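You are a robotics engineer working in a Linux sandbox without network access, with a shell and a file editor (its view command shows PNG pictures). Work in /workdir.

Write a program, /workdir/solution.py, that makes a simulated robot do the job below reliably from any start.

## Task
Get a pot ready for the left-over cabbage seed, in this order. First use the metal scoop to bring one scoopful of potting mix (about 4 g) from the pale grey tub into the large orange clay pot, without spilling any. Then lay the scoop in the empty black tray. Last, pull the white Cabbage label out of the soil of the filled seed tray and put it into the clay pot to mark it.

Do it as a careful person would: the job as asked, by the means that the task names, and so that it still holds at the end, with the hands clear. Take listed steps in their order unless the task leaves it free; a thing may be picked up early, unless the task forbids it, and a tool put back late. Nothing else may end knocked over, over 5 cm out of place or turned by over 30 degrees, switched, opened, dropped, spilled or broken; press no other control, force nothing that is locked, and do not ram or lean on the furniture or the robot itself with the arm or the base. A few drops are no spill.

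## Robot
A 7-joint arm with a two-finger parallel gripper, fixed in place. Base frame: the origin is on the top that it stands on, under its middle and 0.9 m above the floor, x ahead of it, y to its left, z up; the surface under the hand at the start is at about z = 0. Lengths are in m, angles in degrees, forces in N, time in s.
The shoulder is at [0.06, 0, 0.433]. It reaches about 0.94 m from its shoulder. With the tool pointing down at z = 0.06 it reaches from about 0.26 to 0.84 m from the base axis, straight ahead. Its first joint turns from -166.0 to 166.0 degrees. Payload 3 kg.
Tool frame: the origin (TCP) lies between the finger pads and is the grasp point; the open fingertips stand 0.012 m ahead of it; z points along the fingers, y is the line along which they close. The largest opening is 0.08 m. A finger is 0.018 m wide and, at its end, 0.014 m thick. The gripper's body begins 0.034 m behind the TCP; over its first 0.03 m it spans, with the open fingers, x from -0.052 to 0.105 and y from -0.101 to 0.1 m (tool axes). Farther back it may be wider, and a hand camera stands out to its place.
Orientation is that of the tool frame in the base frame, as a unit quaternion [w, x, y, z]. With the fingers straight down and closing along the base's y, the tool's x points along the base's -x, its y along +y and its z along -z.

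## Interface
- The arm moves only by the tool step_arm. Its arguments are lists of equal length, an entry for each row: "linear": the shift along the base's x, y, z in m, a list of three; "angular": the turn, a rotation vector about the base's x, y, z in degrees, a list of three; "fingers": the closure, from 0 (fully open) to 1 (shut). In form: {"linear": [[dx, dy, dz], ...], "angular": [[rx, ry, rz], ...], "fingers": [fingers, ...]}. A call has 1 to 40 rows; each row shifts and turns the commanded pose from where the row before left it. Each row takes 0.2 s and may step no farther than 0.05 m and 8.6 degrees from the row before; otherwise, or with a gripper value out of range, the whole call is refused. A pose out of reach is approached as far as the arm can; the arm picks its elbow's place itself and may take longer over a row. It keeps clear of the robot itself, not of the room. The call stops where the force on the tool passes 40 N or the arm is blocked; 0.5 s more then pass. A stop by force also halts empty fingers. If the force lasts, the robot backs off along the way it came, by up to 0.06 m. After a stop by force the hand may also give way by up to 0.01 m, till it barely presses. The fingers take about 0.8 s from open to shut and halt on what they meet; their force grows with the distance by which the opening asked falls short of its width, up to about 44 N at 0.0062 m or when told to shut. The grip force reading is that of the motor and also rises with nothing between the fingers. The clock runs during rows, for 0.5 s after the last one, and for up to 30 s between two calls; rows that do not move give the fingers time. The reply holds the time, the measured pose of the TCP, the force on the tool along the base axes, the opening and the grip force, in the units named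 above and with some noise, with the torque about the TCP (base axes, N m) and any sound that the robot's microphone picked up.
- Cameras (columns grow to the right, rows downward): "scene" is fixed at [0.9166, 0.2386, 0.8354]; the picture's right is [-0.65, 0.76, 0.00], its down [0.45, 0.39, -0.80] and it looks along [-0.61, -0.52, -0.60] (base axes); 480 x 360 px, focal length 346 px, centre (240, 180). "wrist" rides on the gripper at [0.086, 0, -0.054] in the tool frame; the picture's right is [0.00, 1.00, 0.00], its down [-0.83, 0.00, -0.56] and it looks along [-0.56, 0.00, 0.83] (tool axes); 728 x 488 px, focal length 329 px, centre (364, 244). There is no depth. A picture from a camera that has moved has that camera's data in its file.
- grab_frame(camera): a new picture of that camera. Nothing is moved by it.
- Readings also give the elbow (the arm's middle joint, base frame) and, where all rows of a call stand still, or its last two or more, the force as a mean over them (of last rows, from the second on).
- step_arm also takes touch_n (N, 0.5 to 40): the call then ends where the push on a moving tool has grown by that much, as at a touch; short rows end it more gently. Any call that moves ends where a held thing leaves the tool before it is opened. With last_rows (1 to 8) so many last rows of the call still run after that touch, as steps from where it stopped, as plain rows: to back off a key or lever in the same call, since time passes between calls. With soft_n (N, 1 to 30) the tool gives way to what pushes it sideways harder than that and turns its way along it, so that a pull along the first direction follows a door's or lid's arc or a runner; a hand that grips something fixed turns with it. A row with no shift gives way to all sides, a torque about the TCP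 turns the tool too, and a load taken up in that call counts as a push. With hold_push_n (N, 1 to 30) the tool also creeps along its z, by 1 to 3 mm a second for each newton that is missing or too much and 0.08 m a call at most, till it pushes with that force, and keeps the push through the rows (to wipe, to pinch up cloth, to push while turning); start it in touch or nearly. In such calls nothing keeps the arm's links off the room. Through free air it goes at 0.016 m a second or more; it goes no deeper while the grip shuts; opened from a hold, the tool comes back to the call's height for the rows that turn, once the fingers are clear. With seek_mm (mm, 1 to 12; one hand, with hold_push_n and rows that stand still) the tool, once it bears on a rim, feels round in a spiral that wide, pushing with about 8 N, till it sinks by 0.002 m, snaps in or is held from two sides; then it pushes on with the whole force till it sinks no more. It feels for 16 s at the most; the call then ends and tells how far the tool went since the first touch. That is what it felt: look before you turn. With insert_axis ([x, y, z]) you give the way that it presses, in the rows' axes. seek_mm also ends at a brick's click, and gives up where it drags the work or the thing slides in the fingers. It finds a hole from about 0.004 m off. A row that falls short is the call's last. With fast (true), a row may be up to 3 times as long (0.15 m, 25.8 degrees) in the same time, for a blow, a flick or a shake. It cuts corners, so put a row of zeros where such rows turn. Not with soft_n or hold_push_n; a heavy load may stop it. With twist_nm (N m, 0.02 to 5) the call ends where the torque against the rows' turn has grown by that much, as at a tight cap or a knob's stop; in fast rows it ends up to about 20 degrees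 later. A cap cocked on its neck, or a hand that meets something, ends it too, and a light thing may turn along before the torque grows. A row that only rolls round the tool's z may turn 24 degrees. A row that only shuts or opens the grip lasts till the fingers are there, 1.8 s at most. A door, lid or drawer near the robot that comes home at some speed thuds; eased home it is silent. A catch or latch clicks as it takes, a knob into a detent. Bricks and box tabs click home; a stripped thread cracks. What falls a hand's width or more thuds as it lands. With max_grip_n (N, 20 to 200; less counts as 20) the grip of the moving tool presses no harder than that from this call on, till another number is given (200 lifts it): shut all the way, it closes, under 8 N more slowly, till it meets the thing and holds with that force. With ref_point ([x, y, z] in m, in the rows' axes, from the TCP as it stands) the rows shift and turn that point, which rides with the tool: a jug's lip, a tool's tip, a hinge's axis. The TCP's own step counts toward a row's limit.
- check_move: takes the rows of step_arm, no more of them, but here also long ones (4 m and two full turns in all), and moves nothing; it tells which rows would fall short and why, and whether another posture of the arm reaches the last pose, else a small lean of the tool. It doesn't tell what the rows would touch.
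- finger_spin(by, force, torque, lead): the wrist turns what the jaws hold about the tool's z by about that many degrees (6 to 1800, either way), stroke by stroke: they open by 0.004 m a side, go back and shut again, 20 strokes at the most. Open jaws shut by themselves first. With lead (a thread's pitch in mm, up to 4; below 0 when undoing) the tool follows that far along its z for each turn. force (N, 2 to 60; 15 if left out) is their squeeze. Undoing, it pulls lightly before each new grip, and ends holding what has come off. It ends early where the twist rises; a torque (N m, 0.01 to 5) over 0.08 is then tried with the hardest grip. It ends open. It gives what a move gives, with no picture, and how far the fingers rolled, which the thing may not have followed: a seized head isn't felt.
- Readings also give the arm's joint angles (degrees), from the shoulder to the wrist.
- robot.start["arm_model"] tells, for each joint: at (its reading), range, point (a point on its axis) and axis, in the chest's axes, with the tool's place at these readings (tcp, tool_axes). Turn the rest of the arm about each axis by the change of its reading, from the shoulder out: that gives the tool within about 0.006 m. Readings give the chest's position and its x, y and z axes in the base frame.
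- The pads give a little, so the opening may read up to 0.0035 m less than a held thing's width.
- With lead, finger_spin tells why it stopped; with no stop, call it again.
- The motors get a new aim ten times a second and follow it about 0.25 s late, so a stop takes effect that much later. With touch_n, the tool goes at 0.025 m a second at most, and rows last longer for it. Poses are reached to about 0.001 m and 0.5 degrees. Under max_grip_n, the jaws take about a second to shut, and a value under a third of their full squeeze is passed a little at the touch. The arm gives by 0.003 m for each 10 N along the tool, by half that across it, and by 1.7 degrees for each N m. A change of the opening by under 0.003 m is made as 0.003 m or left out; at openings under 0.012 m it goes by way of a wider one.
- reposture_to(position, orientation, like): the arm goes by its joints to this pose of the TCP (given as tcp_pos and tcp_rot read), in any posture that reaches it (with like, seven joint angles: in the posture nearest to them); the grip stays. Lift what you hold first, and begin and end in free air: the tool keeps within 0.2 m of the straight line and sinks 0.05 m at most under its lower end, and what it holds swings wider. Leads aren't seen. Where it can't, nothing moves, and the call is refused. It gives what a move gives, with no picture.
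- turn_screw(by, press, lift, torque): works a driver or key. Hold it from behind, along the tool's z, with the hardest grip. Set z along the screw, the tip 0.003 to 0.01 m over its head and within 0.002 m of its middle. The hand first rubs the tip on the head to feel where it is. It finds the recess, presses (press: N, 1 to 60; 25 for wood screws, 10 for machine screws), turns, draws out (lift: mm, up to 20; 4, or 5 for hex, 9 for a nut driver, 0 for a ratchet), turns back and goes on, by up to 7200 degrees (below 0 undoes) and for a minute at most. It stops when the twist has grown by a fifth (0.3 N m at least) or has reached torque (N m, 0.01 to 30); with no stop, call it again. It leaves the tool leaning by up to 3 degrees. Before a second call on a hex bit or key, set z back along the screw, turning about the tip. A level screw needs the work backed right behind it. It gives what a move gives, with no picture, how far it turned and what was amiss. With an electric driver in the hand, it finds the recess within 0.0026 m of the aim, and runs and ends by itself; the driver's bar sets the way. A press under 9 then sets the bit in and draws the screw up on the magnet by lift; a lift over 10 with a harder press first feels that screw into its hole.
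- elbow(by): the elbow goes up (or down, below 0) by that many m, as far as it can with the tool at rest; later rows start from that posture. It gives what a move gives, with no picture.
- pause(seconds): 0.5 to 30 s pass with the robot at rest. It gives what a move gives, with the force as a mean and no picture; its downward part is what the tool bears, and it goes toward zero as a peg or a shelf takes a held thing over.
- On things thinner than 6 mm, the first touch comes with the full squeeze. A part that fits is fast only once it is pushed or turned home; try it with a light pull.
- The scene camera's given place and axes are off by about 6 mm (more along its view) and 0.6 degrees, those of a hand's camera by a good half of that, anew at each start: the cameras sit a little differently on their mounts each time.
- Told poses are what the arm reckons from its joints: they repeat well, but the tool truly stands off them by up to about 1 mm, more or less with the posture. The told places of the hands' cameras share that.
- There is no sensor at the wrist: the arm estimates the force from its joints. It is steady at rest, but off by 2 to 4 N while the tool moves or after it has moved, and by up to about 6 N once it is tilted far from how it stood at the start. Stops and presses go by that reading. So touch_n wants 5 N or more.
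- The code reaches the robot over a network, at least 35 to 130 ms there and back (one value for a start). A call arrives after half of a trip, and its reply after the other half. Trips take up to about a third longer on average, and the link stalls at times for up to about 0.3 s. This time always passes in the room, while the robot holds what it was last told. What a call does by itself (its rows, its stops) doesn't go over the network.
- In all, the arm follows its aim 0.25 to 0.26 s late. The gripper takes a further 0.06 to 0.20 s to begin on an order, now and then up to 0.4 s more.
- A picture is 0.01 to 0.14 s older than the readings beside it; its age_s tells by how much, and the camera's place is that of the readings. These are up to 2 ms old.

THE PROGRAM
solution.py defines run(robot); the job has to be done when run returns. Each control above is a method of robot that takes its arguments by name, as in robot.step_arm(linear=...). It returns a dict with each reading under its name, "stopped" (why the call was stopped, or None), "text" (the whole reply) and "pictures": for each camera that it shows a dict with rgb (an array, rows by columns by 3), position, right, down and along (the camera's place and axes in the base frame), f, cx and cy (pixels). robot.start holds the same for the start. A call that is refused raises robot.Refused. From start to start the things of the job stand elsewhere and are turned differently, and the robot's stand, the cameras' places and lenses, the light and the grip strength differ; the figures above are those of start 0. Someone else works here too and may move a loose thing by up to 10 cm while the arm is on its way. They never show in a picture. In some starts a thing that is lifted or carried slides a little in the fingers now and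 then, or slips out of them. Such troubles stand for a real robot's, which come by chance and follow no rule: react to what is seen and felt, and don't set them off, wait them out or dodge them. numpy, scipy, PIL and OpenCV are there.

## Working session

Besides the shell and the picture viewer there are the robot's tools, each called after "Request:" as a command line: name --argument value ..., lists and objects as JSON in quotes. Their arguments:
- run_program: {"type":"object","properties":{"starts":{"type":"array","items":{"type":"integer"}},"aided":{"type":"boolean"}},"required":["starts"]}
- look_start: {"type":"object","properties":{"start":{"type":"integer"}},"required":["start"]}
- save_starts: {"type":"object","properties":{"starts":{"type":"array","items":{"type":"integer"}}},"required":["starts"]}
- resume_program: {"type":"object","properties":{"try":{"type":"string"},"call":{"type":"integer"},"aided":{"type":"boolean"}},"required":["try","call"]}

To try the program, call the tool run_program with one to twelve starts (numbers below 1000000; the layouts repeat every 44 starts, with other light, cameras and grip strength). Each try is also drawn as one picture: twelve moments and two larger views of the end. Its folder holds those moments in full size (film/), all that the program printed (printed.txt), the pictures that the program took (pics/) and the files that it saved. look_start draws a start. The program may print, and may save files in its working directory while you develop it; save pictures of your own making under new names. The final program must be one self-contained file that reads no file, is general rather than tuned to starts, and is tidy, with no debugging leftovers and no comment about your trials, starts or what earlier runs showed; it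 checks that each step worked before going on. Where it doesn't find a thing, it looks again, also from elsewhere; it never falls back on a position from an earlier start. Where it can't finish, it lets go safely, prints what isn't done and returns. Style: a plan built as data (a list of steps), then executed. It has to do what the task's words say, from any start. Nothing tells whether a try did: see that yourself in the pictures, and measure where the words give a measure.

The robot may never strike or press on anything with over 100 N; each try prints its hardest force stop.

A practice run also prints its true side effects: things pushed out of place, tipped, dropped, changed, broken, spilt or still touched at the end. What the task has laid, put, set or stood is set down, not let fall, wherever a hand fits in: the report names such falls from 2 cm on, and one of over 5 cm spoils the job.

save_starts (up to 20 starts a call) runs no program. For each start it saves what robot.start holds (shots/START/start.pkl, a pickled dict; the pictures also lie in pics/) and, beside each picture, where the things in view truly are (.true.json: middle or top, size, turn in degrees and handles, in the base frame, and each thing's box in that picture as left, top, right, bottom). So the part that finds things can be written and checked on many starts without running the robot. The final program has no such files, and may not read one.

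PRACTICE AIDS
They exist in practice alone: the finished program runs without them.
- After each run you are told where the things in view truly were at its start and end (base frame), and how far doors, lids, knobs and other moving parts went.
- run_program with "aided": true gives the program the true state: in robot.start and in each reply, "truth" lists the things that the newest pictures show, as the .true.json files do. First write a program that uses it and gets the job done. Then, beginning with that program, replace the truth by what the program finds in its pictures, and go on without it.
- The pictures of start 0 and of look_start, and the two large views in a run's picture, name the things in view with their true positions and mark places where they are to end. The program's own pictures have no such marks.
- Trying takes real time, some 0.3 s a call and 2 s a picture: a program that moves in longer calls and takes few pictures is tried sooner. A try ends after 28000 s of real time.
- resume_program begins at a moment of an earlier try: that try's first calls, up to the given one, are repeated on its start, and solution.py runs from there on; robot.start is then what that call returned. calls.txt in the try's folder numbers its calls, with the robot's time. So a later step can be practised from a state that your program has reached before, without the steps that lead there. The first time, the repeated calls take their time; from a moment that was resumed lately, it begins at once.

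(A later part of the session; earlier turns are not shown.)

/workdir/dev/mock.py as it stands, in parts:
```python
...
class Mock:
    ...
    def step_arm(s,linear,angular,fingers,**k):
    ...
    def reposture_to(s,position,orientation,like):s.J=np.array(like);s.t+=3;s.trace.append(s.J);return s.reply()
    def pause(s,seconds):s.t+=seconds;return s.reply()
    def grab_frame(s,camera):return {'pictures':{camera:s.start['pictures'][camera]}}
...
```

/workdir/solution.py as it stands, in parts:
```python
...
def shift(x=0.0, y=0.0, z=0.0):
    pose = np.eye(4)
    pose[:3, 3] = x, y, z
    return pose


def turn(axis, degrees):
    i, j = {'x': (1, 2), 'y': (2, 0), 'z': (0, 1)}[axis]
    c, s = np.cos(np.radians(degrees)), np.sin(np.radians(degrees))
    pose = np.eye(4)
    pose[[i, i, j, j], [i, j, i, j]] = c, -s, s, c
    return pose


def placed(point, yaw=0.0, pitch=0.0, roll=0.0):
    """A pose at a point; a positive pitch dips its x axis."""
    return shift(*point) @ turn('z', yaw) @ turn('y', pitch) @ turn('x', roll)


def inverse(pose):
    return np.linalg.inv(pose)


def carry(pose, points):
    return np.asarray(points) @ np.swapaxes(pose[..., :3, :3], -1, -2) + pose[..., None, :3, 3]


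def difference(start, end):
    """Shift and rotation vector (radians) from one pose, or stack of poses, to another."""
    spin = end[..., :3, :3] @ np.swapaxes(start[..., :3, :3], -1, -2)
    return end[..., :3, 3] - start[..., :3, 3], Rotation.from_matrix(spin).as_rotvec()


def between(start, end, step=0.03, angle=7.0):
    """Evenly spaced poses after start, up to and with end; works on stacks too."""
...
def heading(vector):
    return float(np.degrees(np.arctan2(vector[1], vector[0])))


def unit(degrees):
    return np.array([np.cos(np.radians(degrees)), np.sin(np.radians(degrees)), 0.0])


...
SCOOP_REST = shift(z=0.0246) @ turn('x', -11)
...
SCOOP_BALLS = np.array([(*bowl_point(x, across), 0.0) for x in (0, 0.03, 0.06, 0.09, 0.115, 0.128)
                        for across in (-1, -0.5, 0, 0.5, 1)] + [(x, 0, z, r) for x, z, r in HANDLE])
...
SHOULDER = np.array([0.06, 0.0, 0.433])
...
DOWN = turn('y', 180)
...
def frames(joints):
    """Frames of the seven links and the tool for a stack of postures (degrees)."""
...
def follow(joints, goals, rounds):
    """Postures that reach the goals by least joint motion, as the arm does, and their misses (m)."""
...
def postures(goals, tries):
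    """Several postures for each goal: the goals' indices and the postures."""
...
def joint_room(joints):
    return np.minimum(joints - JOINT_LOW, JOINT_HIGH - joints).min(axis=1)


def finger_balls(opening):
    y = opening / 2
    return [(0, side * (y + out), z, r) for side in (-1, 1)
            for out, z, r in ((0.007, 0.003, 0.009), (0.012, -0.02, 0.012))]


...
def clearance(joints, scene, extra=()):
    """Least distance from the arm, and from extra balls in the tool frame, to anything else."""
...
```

```bash
cd /workdir; cat > src/30_motion.py <<'E'
# ---------------------------------------------------------------- planning and moving

class Setback(Exception):
    """A step went wrong in a way that another attempt may mend."""


class Slipped(Setback):
    """What the hand held has left it."""


def dense(keys, step=0.04, angle=8.0):
    return [pose for start, end in zip(keys, keys[1:]) for pose in between(start, end, step, angle)]


def rehearse(joints, index, path, scene, balls, gap):
    """Follow path[:][index] from each posture: costs (inf where it fails) and end postures."""
    cost, joints = np.zeros(len(joints)), joints.copy()
    for goals in path:
        live = np.flatnonzero(np.isfinite(cost))
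        if not len(live):
            break
        after, miss = follow(joints[live], goals[index[live]], 3)
        free, room = clearance(after, scene, balls), joint_room(after)
        stride = np.abs(after - joints[live]).max(axis=1)
        strain = np.exp(-np.clip(free, 0, 1) / 0.012) + np.exp(-room / 8) + (stride / 30) ** 2
        fine = (miss < 1e-3) & (free > gap) & (room > 2.5) & (stride < 24)
        cost[live] += np.where(fine, strain / len(path), np.inf)
        joints[live] = after
    return cost, joints


def options(keys, scene, balls, tries, prices=0.0, gap=0.003):
    """Postures from which the arm can go through keys[:][i], cheapest first: i, posture, cost."""
    index, joints = postures(keys[0], tries)
    cost = rehearse(joints, index, dense(keys), scene, balls, gap)[0]
    cost += np.broadcast_to(prices, len(keys[0]))[index]
    order = np.argsort(cost)[:np.isfinite(cost).sum()]
    return index[order], joints[order], cost[order]


class Arm:
    """The robot's controls, in terms of poses."""

    def __init__(self, robot):
        self.robot = robot
        self.reading = robot.start
        self.fingers = 1.0 - round(min(self.opening, 0.08) / 0.08, 2)
        self.held = np.zeros((0, 4))

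    @property
    def pose(self):
        pose = shift(*self.reading['tcp_pos'])
        pose[:3, :3] = Rotation.from_quat(np.roll(self.reading['tcp_rot'], -1)).as_matrix()
        return pose

    @property
    def joints(self):
        return np.array(self.reading['joint angles'], float)

    @property
    def opening(self):
        return self.reading['gripper_width']

    def note(self, reading):
        self.reading = reading
        stopped = reading['stopped'] or ''
        if len(self.held) and ('left the tool' in stopped or self.opening < 0.0005):
            self.held = np.zeros((0, 4))
            raise Slipped('the thing slipped out of the fingers')
        return stopped

    def move(self, keys, step=0.04, angle=8.0, **limits):
        """Go through the poses in straight lines. With touch_n, tells whether something was met."""
        path = np.array([self.pose] + dense([self.pose, *keys], step, angle))
        line, spin = difference(path[:-1], path[1:])
        for first in range(0, len(line), 40):
            rows = slice(first, first + 40)
            stopped = self.note(self.robot.step_arm(
                linear=line[rows].tolist(), angular=np.degrees(spin[rows]).tolist(),
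                fingers=[self.fingers] * len(line[rows]), **limits))
            if stopped and 'touch_n' in limits:
                return True
            if stopped:
                raise Setback(f'the arm stopped: {stopped}')
        if np.linalg.norm(self.pose[:3, 3] - path[-1, :3, 3]) > 0.008:
            raise Setback('the arm fell short of its aim')
        return False

    def open(self, width):
        self.held = np.zeros((0, 4))
        self.set_fingers(1.0 - width / 0.08)

    def set_fingers(self, closure, **limits):
        self.fingers = closure
        self.note(self.robot.step_arm(linear=[[0, 0, 0]], angular=[[0, 0, 0]], fingers=[closure], **limits))

    def wait(self, seconds):
        self.note(self.robot.pause(seconds=seconds))

    def approach(self, keys, scene, tries=6, prices=0.0, opening=None, gap=0.003):
        """Choose among the alternatives keys[:][i] and go to its first pose. Gives i, or None."""
        keys = [np.asarray(key) for key in keys]
        fingers = finger_balls(self.opening if opening is None else opening)
        index, goals, cost = options(keys, scene, fingers, tries, prices, gap)
        if not len(index):
            return None
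        cost = cost + np.linalg.norm(goals - self.joints, axis=1) / 1500
        order = np.argsort(cost)[:160]
        index, goals = index[order], goals[order]
        count = int(np.ceil(np.abs(goals - self.joints).max() / 10)) + 1
        ways = [frames(self.joints + (goals - self.joints) * part)[:, 7] for part in np.linspace(0, 1, count)[1:]]
        every = np.arange(len(goals))
        balls = finger_balls(self.opening) + self.held.tolist()
        room = min(0.02, clearance(self.joints[None], scene, balls)[0] - 0.002)
        cost, there = rehearse(np.tile(self.joints, (len(goals), 1)), every, ways, scene, balls, room)
        cost = cost / 2 + rehearse(there, index, dense(keys), scene, fingers, gap)[0]
        cost += np.broadcast_to(prices, len(keys[0]))[index] + np.linalg.norm(goals - self.joints, axis=1) / 1500
        for best in np.argsort(cost)[:min(4, np.isfinite(cost).sum())]:
            way = self.thinned([poses[best] for poses in ways])
            if self.within_reach(way + [key[index[best]] for key in keys[1:]]):
                self.move(way)
                return index[best]
        for best in every[:12]:
            if self.reposture(goals[best], scene):
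                return index[best]
        return None

    def thinned(self, way):
        """The way without the poses that lie less than a row beyond the one before."""
        kept = [self.pose]
        for pose, ahead in zip(way, way[1:]):
            if len(between(kept[-1], ahead, 0.04, 8.0)) > 1:
                kept.append(pose)
        return kept[1:] + way[-1:]

    def within_reach(self, keys):
        path = np.array([self.pose] + dense([self.pose, *keys], 1.0, 90.0))[:41]
        line, spin = difference(path[:-1], path[1:])
        try:
            return 'would fall short' not in self.robot.check_move(
                linear=line.tolist(), angular=np.degrees(spin).tolist(), fingers=[self.fingers] * len(line))
        except self.robot.Refused:
            return True

    def reposture(self, joints, scene):
        """Change to a posture by the joints, high above everything."""
        goal = frames(joints[None])[0, 7]
        height = 0.42 if len(self.held) else 0.32
        ends = []
        for start in (self.joints, joints):
            low = frames(start[None])[:, 7]
            inward = (SHOULDER - low[0, :3, 3]) * [1, 1, 0]
            inward *= max(0.0, 1 - 0.65 / np.linalg.norm(inward))
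            high = shift(*inward[:2], max(0.0, height - low[0, 2, 3])) @ low
            cost, after = rehearse(start[None], np.zeros(1, int), dense([low, high]), scene, [], 0.003)
            if not np.isfinite(cost[0]):
                return False
            ends.append((high[0], after[0]))
        self.move([ends[0][0]])
        high, like = ends[1]
        try:
            stopped = self.note(self.robot.reposture_to(
                position=high[:3, 3].tolist(), like=like.tolist(),
                orientation=np.roll(Rotation.from_matrix(high[:3, :3]).as_quat(), 1).tolist()))
        except self.robot.Refused:
            return False
        if stopped:
            raise Setback(f'the arm stopped: {stopped}')
        self.move([goal])
        return True


E
cat > dev/exp2.py <<'E'
import pickle,time
def from_truth(T):
    T={t['name']:t for t in T}
    fl=T['spare flat'];tray=placed([*fl['centre'][:2],0],fl['yaw'])
    sc=T['potting scoop']
    return dict(tub=np.r_[T['potting mix tub']['centre'][:2],0],pot=np.r_[T['clay plant pot']['centre'][:2],0],tray=tray,
      **{'seed tray':tray@placed([-.165,.612,0],9)},label=tray@placed([.062,.695,.14],9),
      scoop=placed([*sc['centre'][:2],0],sc['yaw']+180)@shift(-.021,-.0014)@SCOOP_REST)
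class A(Arm):
    def note(s,l):
        print('t',l['time_s'],l['tcp_pos'],l['joint angles'],'F',l['ft_force'],'w',l['gripper_width'],l['stopped'] or '',l.get('sound',''));return Arm.note(s,l)
    def reposture(s,*a):print('REPOSTURE');return Arm.reposture(s,*a)
    def shot(s,cam='wrist',tag=''):
        r=s.robot.grab_frame(camera=cam);print('SHOT',tag)
        for t in r.get('truth',[]):
            if any(k in t['name'] for k in s.watch):print('     ',t['name'],t['centre'],t['yaw'],t['tilt'],t['foot_top_z'])
        return r
    watch=()
def grip(lean,front,roll=0,back=.06):
    return shift(-back,0,.001)@turn('x',roll)@turn('y',-lean)@(turn('z',180) if front else np.eye(4))@DOWN
def lip(c,yaw,x,z,p,roll=0): return placed(c+unit(yaw)*x+[0,0,z],yaw,p)@shift(-.13,0,.0175)@turn('x',roll)
def hold(g):return np.c_[carry(inverse(g),SCOOP_BALLS[:,:3]),SCOOP_BALLS[:,3]]
E
cat > dev/run4.py <<'E'
def dig(z): return [(0,.16,62),(0,.06,62),(0.004,z,60),(.04,z+.002,43),(.046,.04,34),(.05,.06,27),(.05,.08,19),(.052,.1,9),(.04,.125,-5),(.03,.16,-15)]
def run(robot):
    a=A(robot);a.watch=('mix',);sc=from_truth(robot.start['truth']);g=grip(57,1,back=.05)
    T=(sc['scoop']@g)[None]
    assert a.approach([shift(z=.15)@T,T],sc,60,opening=.045) is not None
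    a.fingers=.4;a.move([T[0]@shift(z=-.04),T[0]],.02);a.set_fingers(1.);a.held=hold(g);a.shot()
    a.move([shift(z=.15)@T[0]]);a.shot()
    h=heading(sc['pot']-SHOULDER);Y=[h+y1 for y1 in range(-90,91,15)]
    K=lambda k,y:lip(sc['tub'],y,*k)@g
    keys=[np.array([K(k,y) for y in Y]) for k in [(0,.22,30)]+dig(.02)+[(.03,.2,-35),(.03,.16,-15),(.0,.14,30),(0,.09,85)]]
    i=a.approach(keys,sc,8);y=Y[i];print(y)
    for z in(.02,.03,.012):
        D=[K(k,y) for k in dig(z)];a.move(D[:2]);a.move(D[2:4],.006,2);a.shot();a.move(D[4:],.008,2.5);a.shot()
        a.move([K((.03,.2,-35),y)],.02,3);a.shot()
        if z==.012:break
        a.move([K((.03,.16,-15),y),K((0.01,.135,20),y),K((0,.1,50),y)],.02,5);a.shot()
        for p in(65,80):a.move([K((0,.09,p),y)],.02,5);a.shot()
    a.shot('scene')
E
cat >> dev/mock.py <<'E'
E
python3 - <<'E'
s=open('/workdir/dev/mock.py').read()
s=s.replace("    def pause(","    def check_move(s,**k):return {}\n    def pause(")
open('/workdir/dev/mock.py','w').write(s)
E
cat src/[123]*.py dev/exp2.py dev/run4.py > solution.py; python3 dev/mock.py 27 | cut -c1-150 | head -12
```

```text
t 5.3 [0.2931, -0.0351, 0.1749] [-53.1, 7.7, 12.5, 167.8, 66.3, 58.0, -7.3] F [0, 0, 0] w 0.08  
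t 7.6 [0.2932, -0.0355, 0.0256] [-53.9, 45.6, 12.0, 149.8, 74.5, 44.5, -27.0] F [0, 0, 0] w 0.048  
t 8.3 [0.2932, -0.0355, 0.0256] [-53.9, 45.6, 12.0, 149.8, 74.5, 44.5, -27.0] F [0, 0, 0] w 0.0215  
SHOT 
t 9.6 [0.2932, -0.0354, 0.1756] [-55.1, 7.6, 14.4, 167.9, 65.9, 57.8, -7.0] F [0, 0, 0] w 0.0215  
SHOT 
t 15.7 [0.4124, -0.2597, 0.326] [-50.9, -11.4, 21.0, 150.1, -36.1, 39.8, -75.4] F [0, 0, 0] w 0.0215  
-106.81344735066838
t 17.8 [0.3898, -0.3347, 0.2276] [-49.5, 9.0, 3.4, 141.6, 7.2, 32.1, -125.6] F [0, 0, 0] w 0.0215  
t 21.7 [0.3928, -0.3244, 0.1583] [-22.0, 20.1, -21.8, 145.2, -28.2, 11.2, -87.9] F [0, 0, 0] w 0.0215  
SHOT 
t 27.2 [0.413, -0.2577, 0.1313] [42.2, 55.3, -50.3, 137.9, -50.7, 37.8, -24.4] F [0, 0, 0] w 0.0215  
Traceback (most recent call last):
  File "/workdir/dev/mock.py", line 30, in <module>
    t=time.time();g['run'](Mock(int(st),g));print('cpu',time.time()-t)
                  ~~~~~~~~^^^^^^^^^^^^^^^^^
  File "/workdir/solution.py", line 446, in run
    a.move([K((.03,.2,-35),y)],.02,3);a.shot()
    ~~~~~~^^^^^^^^^^^^^^^^^^^^^^^^^^^
  File "/workdir/solution.py", line 324, in move
    raise Setback('the arm fell short of its aim')
<run_path>.Setback: the arm fell short of its aim
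```

Request:
run_program --starts '[27]' --aided true

```text
start 27: the program ran to its end; ended at 72 s after 43 calls; force stops 0; side effects: spilled 15 ml or g; spilled 15 ml, and the words allow no drop; scoop is still touched; something was spilt; picture: runs/013_start27/film.png
truly, at the start (base frame, m): potting scoop middle [0.308, 0.034, 0.021], turned -103.0 degrees; potting mix tub middle [0.37, -0.4, 0.056], turned -90.0 degrees; clay plant pot middle [0.381, -0.599, 0.07], turned 25.0 degrees; spare flat middle [0.09, -0.45, 0.029], turned -90.0 degrees; cabbage label middle [0.785, -0.512, 0.09], turned -81.0 degrees
truly, at the end (base frame, m): potting scoop middle [0.39, -0.336, 0.152], turned 73.0 degrees; potting mix tub middle [0.367, -0.406, 0.056], turned -89.0 degrees; clay plant pot middle [0.381, -0.599, 0.07], turned 25.0 degrees; spare flat middle [0.09, -0.45, 0.029], turned -90.0 degrees; cabbage label middle [0.785, -0.512, 0.09], turned -81.0 degrees; cabbage cell insert middle [0.702, -0.285, 0.043], turned -81.0 degrees; cabbage seed tray middle [0.702, -0.285, 0.029], turned -81.0 degrees
0.056] -89.0 0 [0.0, 0.112]
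t 34.9 [0.399, -0.3027, 0.2499] [10.9, 3.7, -51.3, 148.0, -8.1, 27.0, -105.8] F [-0.8, -0.1, -1.6] w 0.0215  
SHOT 
      potting mix tub [0.369, -0.403, 0.056] -89.0 0 [0.0, 0.112]
t 36.5 [0.3875, -0.3428, 0.2608] [0.0, 8.5, -47.4, 138.6, 20.2, 41.5, -136.6] F [0.0, 1.1, -1.6] w 0.0215  
SHOT 
      potting mix tub [0.369, -0.403, 0.056] -89.0 0 [0.0, 0.112]
t 37.7 [0.373, -0.3871, 0.2707] [-13.3, 18.2, -44.7, 124.6, 33.9, 63.9, -152.7] F [-2.6, 0.1, 0.9] w 0.0215  
SHOT 
      potting mix tub [0.369, -0.403, 0.056] -89.0 0 [0.0, 0.112]
t 39.7 [0.3899, -0.3353, 0.2272] [-2.1, 12.6, -42.4, 140.8, 22.6, 34.1, -136.4] F [0.0, 0.5, -0.9] w 0.0215  
t 43.3 [0.3935, -0.3238, 0.1695] [10.9, 26.3, -45.0, 146.1, 24.4, 12.0, -127.1] F [-0.7, -0.1, -0.7] w 0.0215  
SHOT 
      potting mix tub [0.369, -0.403, 0.056] -89.0 0 [0.0, 0.112]
t 48.9 [0.4132, -0.2578, 0.1311] [68.1, 89.1, -55.6, 140.6, 25.3, 27.7, -77.9] F [-0.3, -1.0, -4.1] w 0.0215  
SHOT 
      potting mix tub [0.369, -0.403, 0.056] -89.0 0 [0.0, 0.112]
t 50.9 [0.4071, -0.2772, 0.112] [66.6, 98.6, -52.2, 131.6, 1.9, 39.4, -53.1] F [-1.4, 1.0, -3.4] w 0.0215  
SHOT 
      potting mix tub [0.369, -0.403, 0.056] -89.0 0 [0.0, 0.112]
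t 55.0 [0.3992, -0.3026, 0.2506] [28.3, 6.0, -67.8, 148.2, -2.1, 26.7, -110.7] F [-0.3, 0.9, -1.4] w 0.0215  
SHOT 
      potting mix tub [0.369, -0.403, 0.056] -89.0 0 [0.0, 0.112]
t 56.4 [0.3869, -0.3436, 0.2601] [9.7, 10.8, -57.0, 138.4, 23.8, 42.3, -138.7] F [-1.3, 0.9, -0.1] w 0.0215  
SHOT 
      potting mix tub [0.369, -0.403, 0.056] -89.0 0 [0.0, 0.112]
t 57.8 [0.3745, -0.3871, 0.27] [-7.1, 20.7, -51.1, 124.2, 36.5, 65.2, -154.3] F [-2.7, 0.2, 0.4] w 0.0215  
SHOT 
      potting mix tub [0.369, -0.403, 0.056] -89.0 0 [0.0, 0.112]
t 59.6 [0.3895, -0.3355, 0.2286] [7.5, 15.1, -51.9, 140.3, 29.2, 36.1, -141.3] F [-2.3, 1.0, -0.4] w 0.0215  
t 64.0 [0.393, -0.3236, 0.1504] [13.2, 32.4, -44.2, 143.7, 40.2, 12.3, -138.3] F [-0.5, 1.2, -1.1] w 0.0215  
SHOT 
      potting mix tub [0.366, -0.411, 0.056] -89.0 0 [0.0, 0.112]
t 69.7 [0.4138, -0.2575, 0.1308] [69.1, 90.7, -55.5, 140.2, 28.2, 28.6, -79.6] F [-0.3, 0.1, -4.6] w 0.0215  
SHOT 
      potting mix tub [0.367, -0.406, 0.056] -89.0 0 [0.0, 0.112]
t 71.7 [0.4065, -0.2765, 0.1117] [67.0, 98.6, -52.1, 131.9, 2.2, 38.9, -53.3] F [0.1, -1.1, -3.8] w 0.0215  
SHOT 
      potting mix tub [0.367, -0.406, 0.056] -89.0 0 [0.0, 0.112]
SHOT 
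      potting mix tub [0.367, -0.406, 0.056] -89.0 0 [0.0, 0.112]
```

```bash
cd /workdir && ls . src dev runs && cat src/10_geom.py src/15_things.py src/20_arm.py src/30_motion.py
```

```text
.:
dev
pics
runs
sheet.py
shots
solution.py
src
start0
tab.py
z.py

dev:
ba.py
base.py
cam.py
emu.py
exp1.py
exp2.py
feas.py
fitrim.py
kin0.py
lay.py
mock.py
mont.py
region.py
run1.py
run2.py
run3.py
run4.py
run5.py
x0.npy

runs:
002_start1
004_start0
005_start0
006_start13
006_start27
007_start8
008_start8
009_start8
010_start8
011_start27
012_start27
013_start27

src:
10_geom.py
15_things.py
20_arm.py
30_motion.py
import numpy as np
import cv2
from scipy.optimize import least_squares
from scipy.spatial.transform import Rotation


# ---------------------------------------------------------------- poses (4 x 4 matrices)

def shift(x=0.0, y=0.0, z=0.0):
    pose = np.eye(4)
    pose[:3, 3] = x, y, z
    return pose


def turn(axis, degrees):
    i, j = {'x': (1, 2), 'y': (2, 0), 'z': (0, 1)}[axis]
    c, s = np.cos(np.radians(degrees)), np.sin(np.radians(degrees))
    pose = np.eye(4)
    pose[[i, i, j, j], [i, j, i, j]] = c, -s, s, c
    return pose


def placed(point, yaw=0.0, pitch=0.0, roll=0.0):
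    """A pose at a point; a positive pitch dips its x axis."""
    return shift(*point) @ turn('z', yaw) @ turn('y', pitch) @ turn('x', roll)


def inverse(pose):
    return np.linalg.inv(pose)


def carry(pose, points):
    return np.asarray(points) @ np.swapaxes(pose[..., :3, :3], -1, -2) + pose[..., None, :3, 3]


def difference(start, end):
    """Shift and rotation vector (radians) from one pose, or stack of poses, to another."""
    spin = end[..., :3, :3] @ np.swapaxes(start[..., :3, :3], -1, -2)
    return end[..., :3, 3] - start[..., :3, 3], Rotation.from_matrix(spin).as_rotvec()


def between(start, end, step=0.03, angle=7.0):
    """Evenly spaced poses after start, up to and with end; works on stacks too."""
    start, end = np.broadcast_arrays(start, end)
    line, spin = difference(start, end)
    count = int(np.ceil(max(np.linalg.norm(line, axis=-1).max() / step,
                            np.degrees(np.linalg.norm(spin, axis=-1).max()) / angle, 1e-3)))
    poses = []
    for part in np.arange(1, count + 1) / count:
        pose = start.copy()
        pose[..., :3, 3] += line * part
        pose[..., :3, :3] = Rotation.from_rotvec(spin * part).as_matrix() @ start[..., :3, :3]
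        poses.append(pose)
    return poses


def heading(vector):
    return float(np.degrees(np.arctan2(vector[1], vector[0])))


def unit(degrees):
    return np.array([np.cos(np.radians(degrees)), np.sin(np.radians(degrees)), 0.0])


def wrap(degrees):
    return (degrees + 180.0) % 360.0 - 180.0


# ---------------------------------------------------------------- the things of the job (m)

TUB = dict(rim=0.077, foot=0.055, height=0.112, wall=0.003)
POT = dict(rim=0.0765, foot=0.048, height=0.14, wall=0.01)
TRAY_HALF = np.array([0.27, 0.1375, 0.0])
TRAY_HEIGHT, SEED_TRAY_HEIGHT = 0.057, 0.082

# The scoop's frame lies where the handle joins the bowl: x to the lip, z out of the bowl.
SCOOP_REST = shift(z=0.0246) @ turn('x', -11)
SCOOP_LIP = np.array([0.13, 0.0, -0.0175])
BOWL = np.array([  # x, half width, height of the rim, height of the keel
    (0.0, 0.0353, 0.0083, -0.023), (0.03, 0.0368, 0.0089, -0.0235), (0.06, 0.0377, 0.0096, -0.0235),
    (0.08, 0.0375, 0.0081, -0.0235), (0.095, 0.0365, 0.0046, -0.0235), (0.108, 0.0337, -0.0006, -0.023),
    (0.119, 0.0267, -0.007, -0.0215), (0.127, 0.0169, -0.0121, -0.019), (0.13, 0.004, -0.017, -0.0175)])
HANDLE = np.array([  # x, height of the axis, radius
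    (-0.003, -0.002, 0.0079), (-0.0216, -0.001, 0.0076), (-0.0324, -0.0005, 0.0089), (-0.043, 0.0, 0.0101),
    (-0.053, 0.0005, 0.0108), (-0.068, 0.0015, 0.0111), (-0.078, 0.002, 0.0106)])


def bowl_point(x, across):
    """Points of the bowl's skin; across runs from -1 at the right rim to 1 at the left."""
    width, rim, keel = (np.interp(x, BOWL[:, 0], BOWL[:, i]) for i in (1, 2, 3))
    sweep = 2 * np.arctan2(rim - keel, width)
    radius = width / np.sin(sweep)
    return np.stack(np.broadcast_arrays(x, radius * np.sin(sweep * across),
                                        keel + radius * (1 - np.cos(sweep * across))), axis=-1)


SCOOP_BALLS = np.array([(*bowl_point(x, across), 0.0) for x in (0, 0.03, 0.06, 0.09, 0.115, 0.128)
                        for across in (-1, -0.5, 0, 0.5, 1)] + [(x, 0, z, r) for x, z, r in HANDLE])


# ---------------------------------------------------------------- the arm's shape and kinematics

SHOULDER = np.array([0.06, 0.0, 0.433])
LINKS = [shift(*SHOULDER), turn('x', -90), turn('x', 90) @ shift(z=0.316), shift(0.0825) @ turn('x', 90),
         shift(-0.0825) @ turn('x', -90) @ shift(z=0.384), turn('x', 90), shift(0.088) @ turn('x', 90)]
FLANGE_TO_TOOL = shift(z=0.207) @ turn('z', 135)
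JOINT_SIGN = np.array([1, 1, 1, -1, 1, -1, 1])
JOINT_ZERO = np.array([0, 0, 0, 0, 0, 180, 45])
JOINT_LOW = np.array([-164, -99, -164, 27, -164, -33, -209])
JOINT_HIGH = np.array([164, 99, 164, 174, 164, 179, 119])
DOWN = turn('y', 180)
HAND_CAMERA = shift(0.086, 0, -0.054) @ turn('y', -34.1) @ turn('z', 90)

# Balls (x, y, z, radius) that cover the links, by the index of the link's frame; 7 is the tool.
ARM_BALLS = {
    3: [(0, 0, -0.04, 0.06), (0, 0, 0.05, 0.06), (-0.08, 0.095, 0, 0.06)],
    4: [(0, 0.03, 0, 0.052), (0, 0.082, 0, 0.05), (0, 0, -0.22, 0.058), (0, 0.052, -0.17, 0.045),
        (0, 0.085, -0.11, 0.035), (0, 0.09, -0.06, 0.038)],
    5: [(0, 0, 0.009, 0.052), (0.088, 0.035, 0, 0.048), (0.088, -0.015, 0, 0.048)],
    6: [(0, 0, 0.07, 0.046), (0.025, 0.045, 0.082, 0.025), (0.045, 0.025, 0.082, 0.025),
        (0.042, 0.06, 0.085, 0.02), (0.06, 0.042, 0.085, 0.02)],
    7: [(0, y, z, r) for y in (-0.078, -0.047, -0.016, 0.016, 0.047, 0.078)
        for z, r in ((-0.056, 0.024), (-0.08, 0.028))]
       + [(0.092, 0, -0.063, 0.023), (0.06, 0, -0.085, 0.012), (-0.038, 0, -0.066, 0.02),
          (-0.038, 0, -0.088, 0.02)],
}


def frames(joints):
    """Frames of the seven links and the tool for a stack of postures (degrees)."""
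    angle = np.radians(joints * JOINT_SIGN + JOINT_ZERO)
    spin = np.tile(np.eye(4), angle.shape + (1, 1))
    spin[..., 0, 0] = spin[..., 1, 1] = np.cos(angle)
    spin[..., 1, 0] = np.sin(angle)
    spin[..., 0, 1] = -np.sin(angle)
    chain = [LINKS[0] @ spin[:, 0]]
    for i in range(1, 7):
        chain.append(chain[-1] @ LINKS[i] @ spin[:, i])
    return np.stack(chain + [chain[-1] @ FLANGE_TO_TOOL], axis=1)


def follow(joints, goals, rounds):
    """Postures that reach the goals by least joint motion, as the arm does, and their misses (m)."""
    for left in range(rounds, -1, -1):
        chain = frames(joints)
        error = np.concatenate(difference(chain[:, 7], goals), axis=1)
        if not left:
            return joints, np.linalg.norm(error * [1, 1, 1, 0.2, 0.2, 0.2], axis=1)
        axes = chain[:, :7, :3, 2] * JOINT_SIGN[:, None]
        rates = np.concatenate([np.cross(axes, chain[:, 7:, :3, 3] - chain[:, :7, :3, 3]), axes], axis=2)
        square = np.swapaxes(rates, 1, 2) @ rates + 2e-5 * np.eye(6)
        step = np.degrees(rates @ np.linalg.solve(square, error[..., None]))[..., 0]
        step /= np.maximum(1, np.abs(step).max(axis=1, keepdims=True) / 25)
        joints = np.clip(joints + step, JOINT_LOW, JOINT_HIGH)


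def postures(goals, tries):
    """Several postures for each goal: the goals' indices and the postures."""
    index = np.repeat(np.arange(len(goals)), tries)
    rng = np.random.default_rng(0)
    seeds = rng.uniform([-50, -20, -70, 50, -120, -20, -200], [50, 80, 70, 160, 120, 130, 110], (len(index), 7))
    seeds[:, 0] += np.degrees(np.arctan2(goals[index, 1, 3], goals[index, 0, 3] - SHOULDER[0]))
    joints, miss = follow(np.clip(seeds, JOINT_LOW, JOINT_HIGH), goals[index], 22)
    return index[miss < 5e-4], joints[miss < 5e-4]


def joint_room(joints):
    return np.minimum(joints - JOINT_LOW, JOINT_HIGH - joints).min(axis=1)


def finger_balls(opening):
    y = opening / 2
    return [(0, side * (y + out), z, r) for side in (-1, 1)
            for out, z, r in ((0.007, 0.003, 0.009), (0.012, -0.02, 0.012))]


# ---------------------------------------------------------------- room for the arm

def box_gap(points, pose, half):
    over = np.abs((points - pose[:3, 3]) @ pose[:3, :3]) - half
    return np.linalg.norm(np.maximum(over, 0), axis=-1) + np.minimum(over.max(axis=-1), 0)


def rod_gap(points, start, end, radius):
    along = np.asarray(end) - start
    part = np.clip(((points - start) * along).sum(-1) / (along * along).sum(-1), 0, 1)
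    return np.linalg.norm(points - start - part[..., None] * along, axis=-1) - radius


def vessel_gap(points, centre, shape):
    flat = np.stack([np.linalg.norm(points[..., :2] - centre[:2], axis=-1), points[..., 2]], axis=-1)
    wall = shape['wall'] / 2
    return rod_gap(flat, np.array([shape['foot'] - wall, 0]),
                   [shape['rim'] - wall, shape['height'] - wall], wall)


def stand_gap(points):
    return np.minimum.reduce([
        box_gap(points, shift(-0.022, 0.045, 0.085), [0.173, 0.172, 0.016]),
        rod_gap(points, np.array([0, 0, 0.0]), [0, 0, 0.02], 0.13),
        rod_gap(points, np.array([-0.16, 0.165, 0.1]), [-0.16, 0.165, 1.4], 0.04),
        rod_gap(points, np.array([0.06, 0, 0.1]), [0.06, 0, 0.16], 0.078),
        rod_gap(points, np.array([0.06, 0, 0.16]), SHOULDER, 0.066)])


def room_gap(points, scene):
    """Distance from points to the bench, the stand and the things whose places are known."""
    gaps = [points[..., 2], stand_gap(points)]
    for name, shape in (('tub', TUB), ('pot', POT)):
        if name in scene:
            gaps.append(vessel_gap(points, scene[name], shape))
    if 'seed tray' in scene:
        gaps.append(box_gap(points, scene['seed tray'], TRAY_HALF + [0, 0, SEED_TRAY_HEIGHT]))
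    if 'tray' in scene:
        outside = box_gap(points, scene['tray'], TRAY_HALF + [0, 0, TRAY_HEIGHT])
        hollow = box_gap(points, scene['tray'], TRAY_HALF + [-0.025, -0.025, 9])
        gaps.append(np.maximum(outside, -hollow))
    return np.minimum.reduce(gaps)


def clearance(joints, scene, extra=()):
    """Least distance from the arm, and from extra balls in the tool frame, to anything else."""
    chain = frames(joints)
    least = np.full(len(joints), np.inf)
    for link, balls in ARM_BALLS.items():
        balls = np.array(list(balls) + list(extra if link == 7 else ()))
        points = carry(chain[:, link], balls[:, :3])
        gap = room_gap(points, scene)
        if link >= 5:
            across = chain[:, 1, None, :3, 2] * 0.07
            gap = np.minimum.reduce([gap, rod_gap(points, SHOULDER - across, SHOULDER + across, 0.065),
                                     rod_gap(points, SHOULDER, chain[:, 2, None, :3, 3], 0.065)])
        if link == 7:
            gap = np.minimum(gap, rod_gap(points, chain[:, 3, None, :3, 3], chain[:, 4, None, :3, 3], 0.045))
        least = np.minimum(least, (gap - balls[:, 3]).min(axis=1))
    return least


# ---------------------------------------------------------------- planning and moving

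class Setback(Exception):
    """A step went wrong in a way that another attempt may mend."""


class Slipped(Setback):
    """What the hand held has left it."""


def dense(keys, step=0.04, angle=8.0):
    return [pose for start, end in zip(keys, keys[1:]) for pose in between(start, end, step, angle)]


def rehearse(joints, index, path, scene, balls, gap):
    """Follow path[:][index] from each posture: costs (inf where it fails) and end postures."""
    cost, joints = np.zeros(len(joints)), joints.copy()
    for goals in path:
        live = np.flatnonzero(np.isfinite(cost))
        if not len(live):
            break
        after, miss = follow(joints[live], goals[index[live]], 3)
        free, room = clearance(after, scene, balls), joint_room(after)
        stride = np.abs(after - joints[live]).max(axis=1)
        strain = np.exp(-np.clip(free, 0, 1) / 0.012) + np.exp(-room / 8) + (stride / 30) ** 2
        fine = (miss < 1e-3) & (free > gap) & (room > 2.5) & (stride < 24)
        cost[live] += np.where(fine, strain / len(path), np.inf)
        joints[live] = after
    return cost, joints


def options(keys, scene, balls, tries, prices=0.0, gap=0.003):
    """Postures from which the arm can go through keys[:][i], cheapest first: i, posture, cost."""
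    index, joints = postures(keys[0], tries)
    cost = rehearse(joints, index, dense(keys), scene, balls, gap)[0]
    cost += np.broadcast_to(prices, len(keys[0]))[index]
    order = np.argsort(cost)[:np.isfinite(cost).sum()]
    return index[order], joints[order], cost[order]


class Arm:
    """The robot's controls, in terms of poses."""

    def __init__(self, robot):
        self.robot = robot
        self.reading = robot.start
        self.fingers = 1.0 - round(min(self.opening, 0.08) / 0.08, 2)
        self.held = np.zeros((0, 4))

    @property
    def pose(self):
        pose = shift(*self.reading['tcp_pos'])
        pose[:3, :3] = Rotation.from_quat(np.roll(self.reading['tcp_rot'], -1)).as_matrix()
        return pose

    @property
    def joints(self):
        return np.array(self.reading['joint angles'], float)

    @property
    def opening(self):
        return self.reading['gripper_width']

    def note(self, reading):
        self.reading = reading
        stopped = reading['stopped'] or ''
        if len(self.held) and ('left the tool' in stopped or self.opening < 0.0005):
            self.held = np.zeros((0, 4))
            raise Slipped('the thing slipped out of the fingers')
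        return stopped

    def move(self, keys, step=0.04, angle=8.0, **limits):
        """Go through the poses in straight lines. With touch_n, tells whether something was met."""
        path = np.array([self.pose] + dense([self.pose, *keys], step, angle))
        line, spin = difference(path[:-1], path[1:])
        for first in range(0, len(line), 40):
            rows = slice(first, first + 40)
            stopped = self.note(self.robot.step_arm(
                linear=line[rows].tolist(), angular=np.degrees(spin[rows]).tolist(),
                fingers=[self.fingers] * len(line[rows]), **limits))
            if stopped and 'touch_n' in limits:
                return True
            if stopped:
                raise Setback(f'the arm stopped: {stopped}')
        if np.linalg.norm(self.pose[:3, 3] - path[-1, :3, 3]) > 0.008:
            raise Setback('the arm fell short of its aim')
        return False

    def open(self, width):
        self.held = np.zeros((0, 4))
        self.set_fingers(1.0 - width / 0.08)

    def set_fingers(self, closure, **limits):
        self.fingers = closure
        self.note(self.robot.step_arm(linear=[[0, 0, 0]], angular=[[0, 0, 0]], fingers=[closure], **limits))

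    def wait(self, seconds):
        self.note(self.robot.pause(seconds=seconds))

    def approach(self, keys, scene, tries=6, prices=0.0, opening=None, gap=0.003):
        """Choose among the alternatives keys[:][i] and go to its first pose. Gives i, or None."""
        keys = [np.asarray(key) for key in keys]
        fingers = finger_balls(self.opening if opening is None else opening)
        index, goals, cost = options(keys, scene, fingers, tries, prices, gap)
        if not len(index):
            return None
        cost = cost + np.linalg.norm(goals - self.joints, axis=1) / 1500
        order = np.argsort(cost)[:160]
        index, goals = index[order], goals[order]
        count = int(np.ceil(np.abs(goals - self.joints).max() / 10)) + 1
        ways = [frames(self.joints + (goals - self.joints) * part)[:, 7] for part in np.linspace(0, 1, count)[1:]]
        every = np.arange(len(goals))
        balls = finger_balls(self.opening) + self.held.tolist()
        room = min(0.02, clearance(self.joints[None], scene, balls)[0] - 0.002)
        cost, there = rehearse(np.tile(self.joints, (len(goals), 1)), every, ways, scene, balls, room)
        cost = cost / 2 + rehearse(there, index, dense(keys), scene, fingers, gap)[0]
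        cost += np.broadcast_to(prices, len(keys[0]))[index] + np.linalg.norm(goals - self.joints, axis=1) / 1500
        for best in np.argsort(cost)[:min(4, np.isfinite(cost).sum())]:
            way = self.thinned([poses[best] for poses in ways])
            if self.within_reach(way + [key[index[best]] for key in keys[1:]]):
                self.move(way)
                return index[best]
        for best in every[:12]:
            if self.reposture(goals[best], scene):
                return index[best]
        return None

    def thinned(self, way):
        """The way without the poses that lie less than a row beyond the one before."""
        kept = [self.pose]
        for pose, ahead in zip(way, way[1:]):
            if len(between(kept[-1], ahead, 0.04, 8.0)) > 1:
                kept.append(pose)
        return kept[1:] + way[-1:]

    def within_reach(self, keys):
        path = np.array([self.pose] + dense([self.pose, *keys], 1.0, 90.0))[:41]
        line, spin = difference(path[:-1], path[1:])
        try:
            return 'would fall short' not in self.robot.check_move(
                linear=line.tolist(), angular=np.degrees(spin).tolist(), fingers=[self.fingers] * len(line))
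        except self.robot.Refused:
            return True

    def reposture(self, joints, scene):
        """Change to a posture by the joints, high above everything."""
        goal = frames(joints[None])[0, 7]
        height = 0.42 if len(self.held) else 0.32
        ends = []
        for start in (self.joints, joints):
            low = frames(start[None])[:, 7]
            inward = (SHOULDER - low[0, :3, 3]) * [1, 1, 0]
            inward *= max(0.0, 1 - 0.65 / np.linalg.norm(inward))
            high = shift(*inward[:2], max(0.0, height - low[0, 2, 3])) @ low
            cost, after = rehearse(start[None], np.zeros(1, int), dense([low, high]), scene, [], 0.003)
            if not np.isfinite(cost[0]):
                return False
            ends.append((high[0], after[0]))
        self.move([ends[0][0]])
        high, like = ends[1]
        try:
            stopped = self.note(self.robot.reposture_to(
                position=high[:3, 3].tolist(), like=like.tolist(),
                orientation=np.roll(Rotation.from_matrix(high[:3, :3]).as_quat(), 1).tolist()))
        except self.robot.Refused:
            return False
        if stopped:
            raise Setback(f'the arm stopped: {stopped}')
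        self.move([goal])
        return True
```

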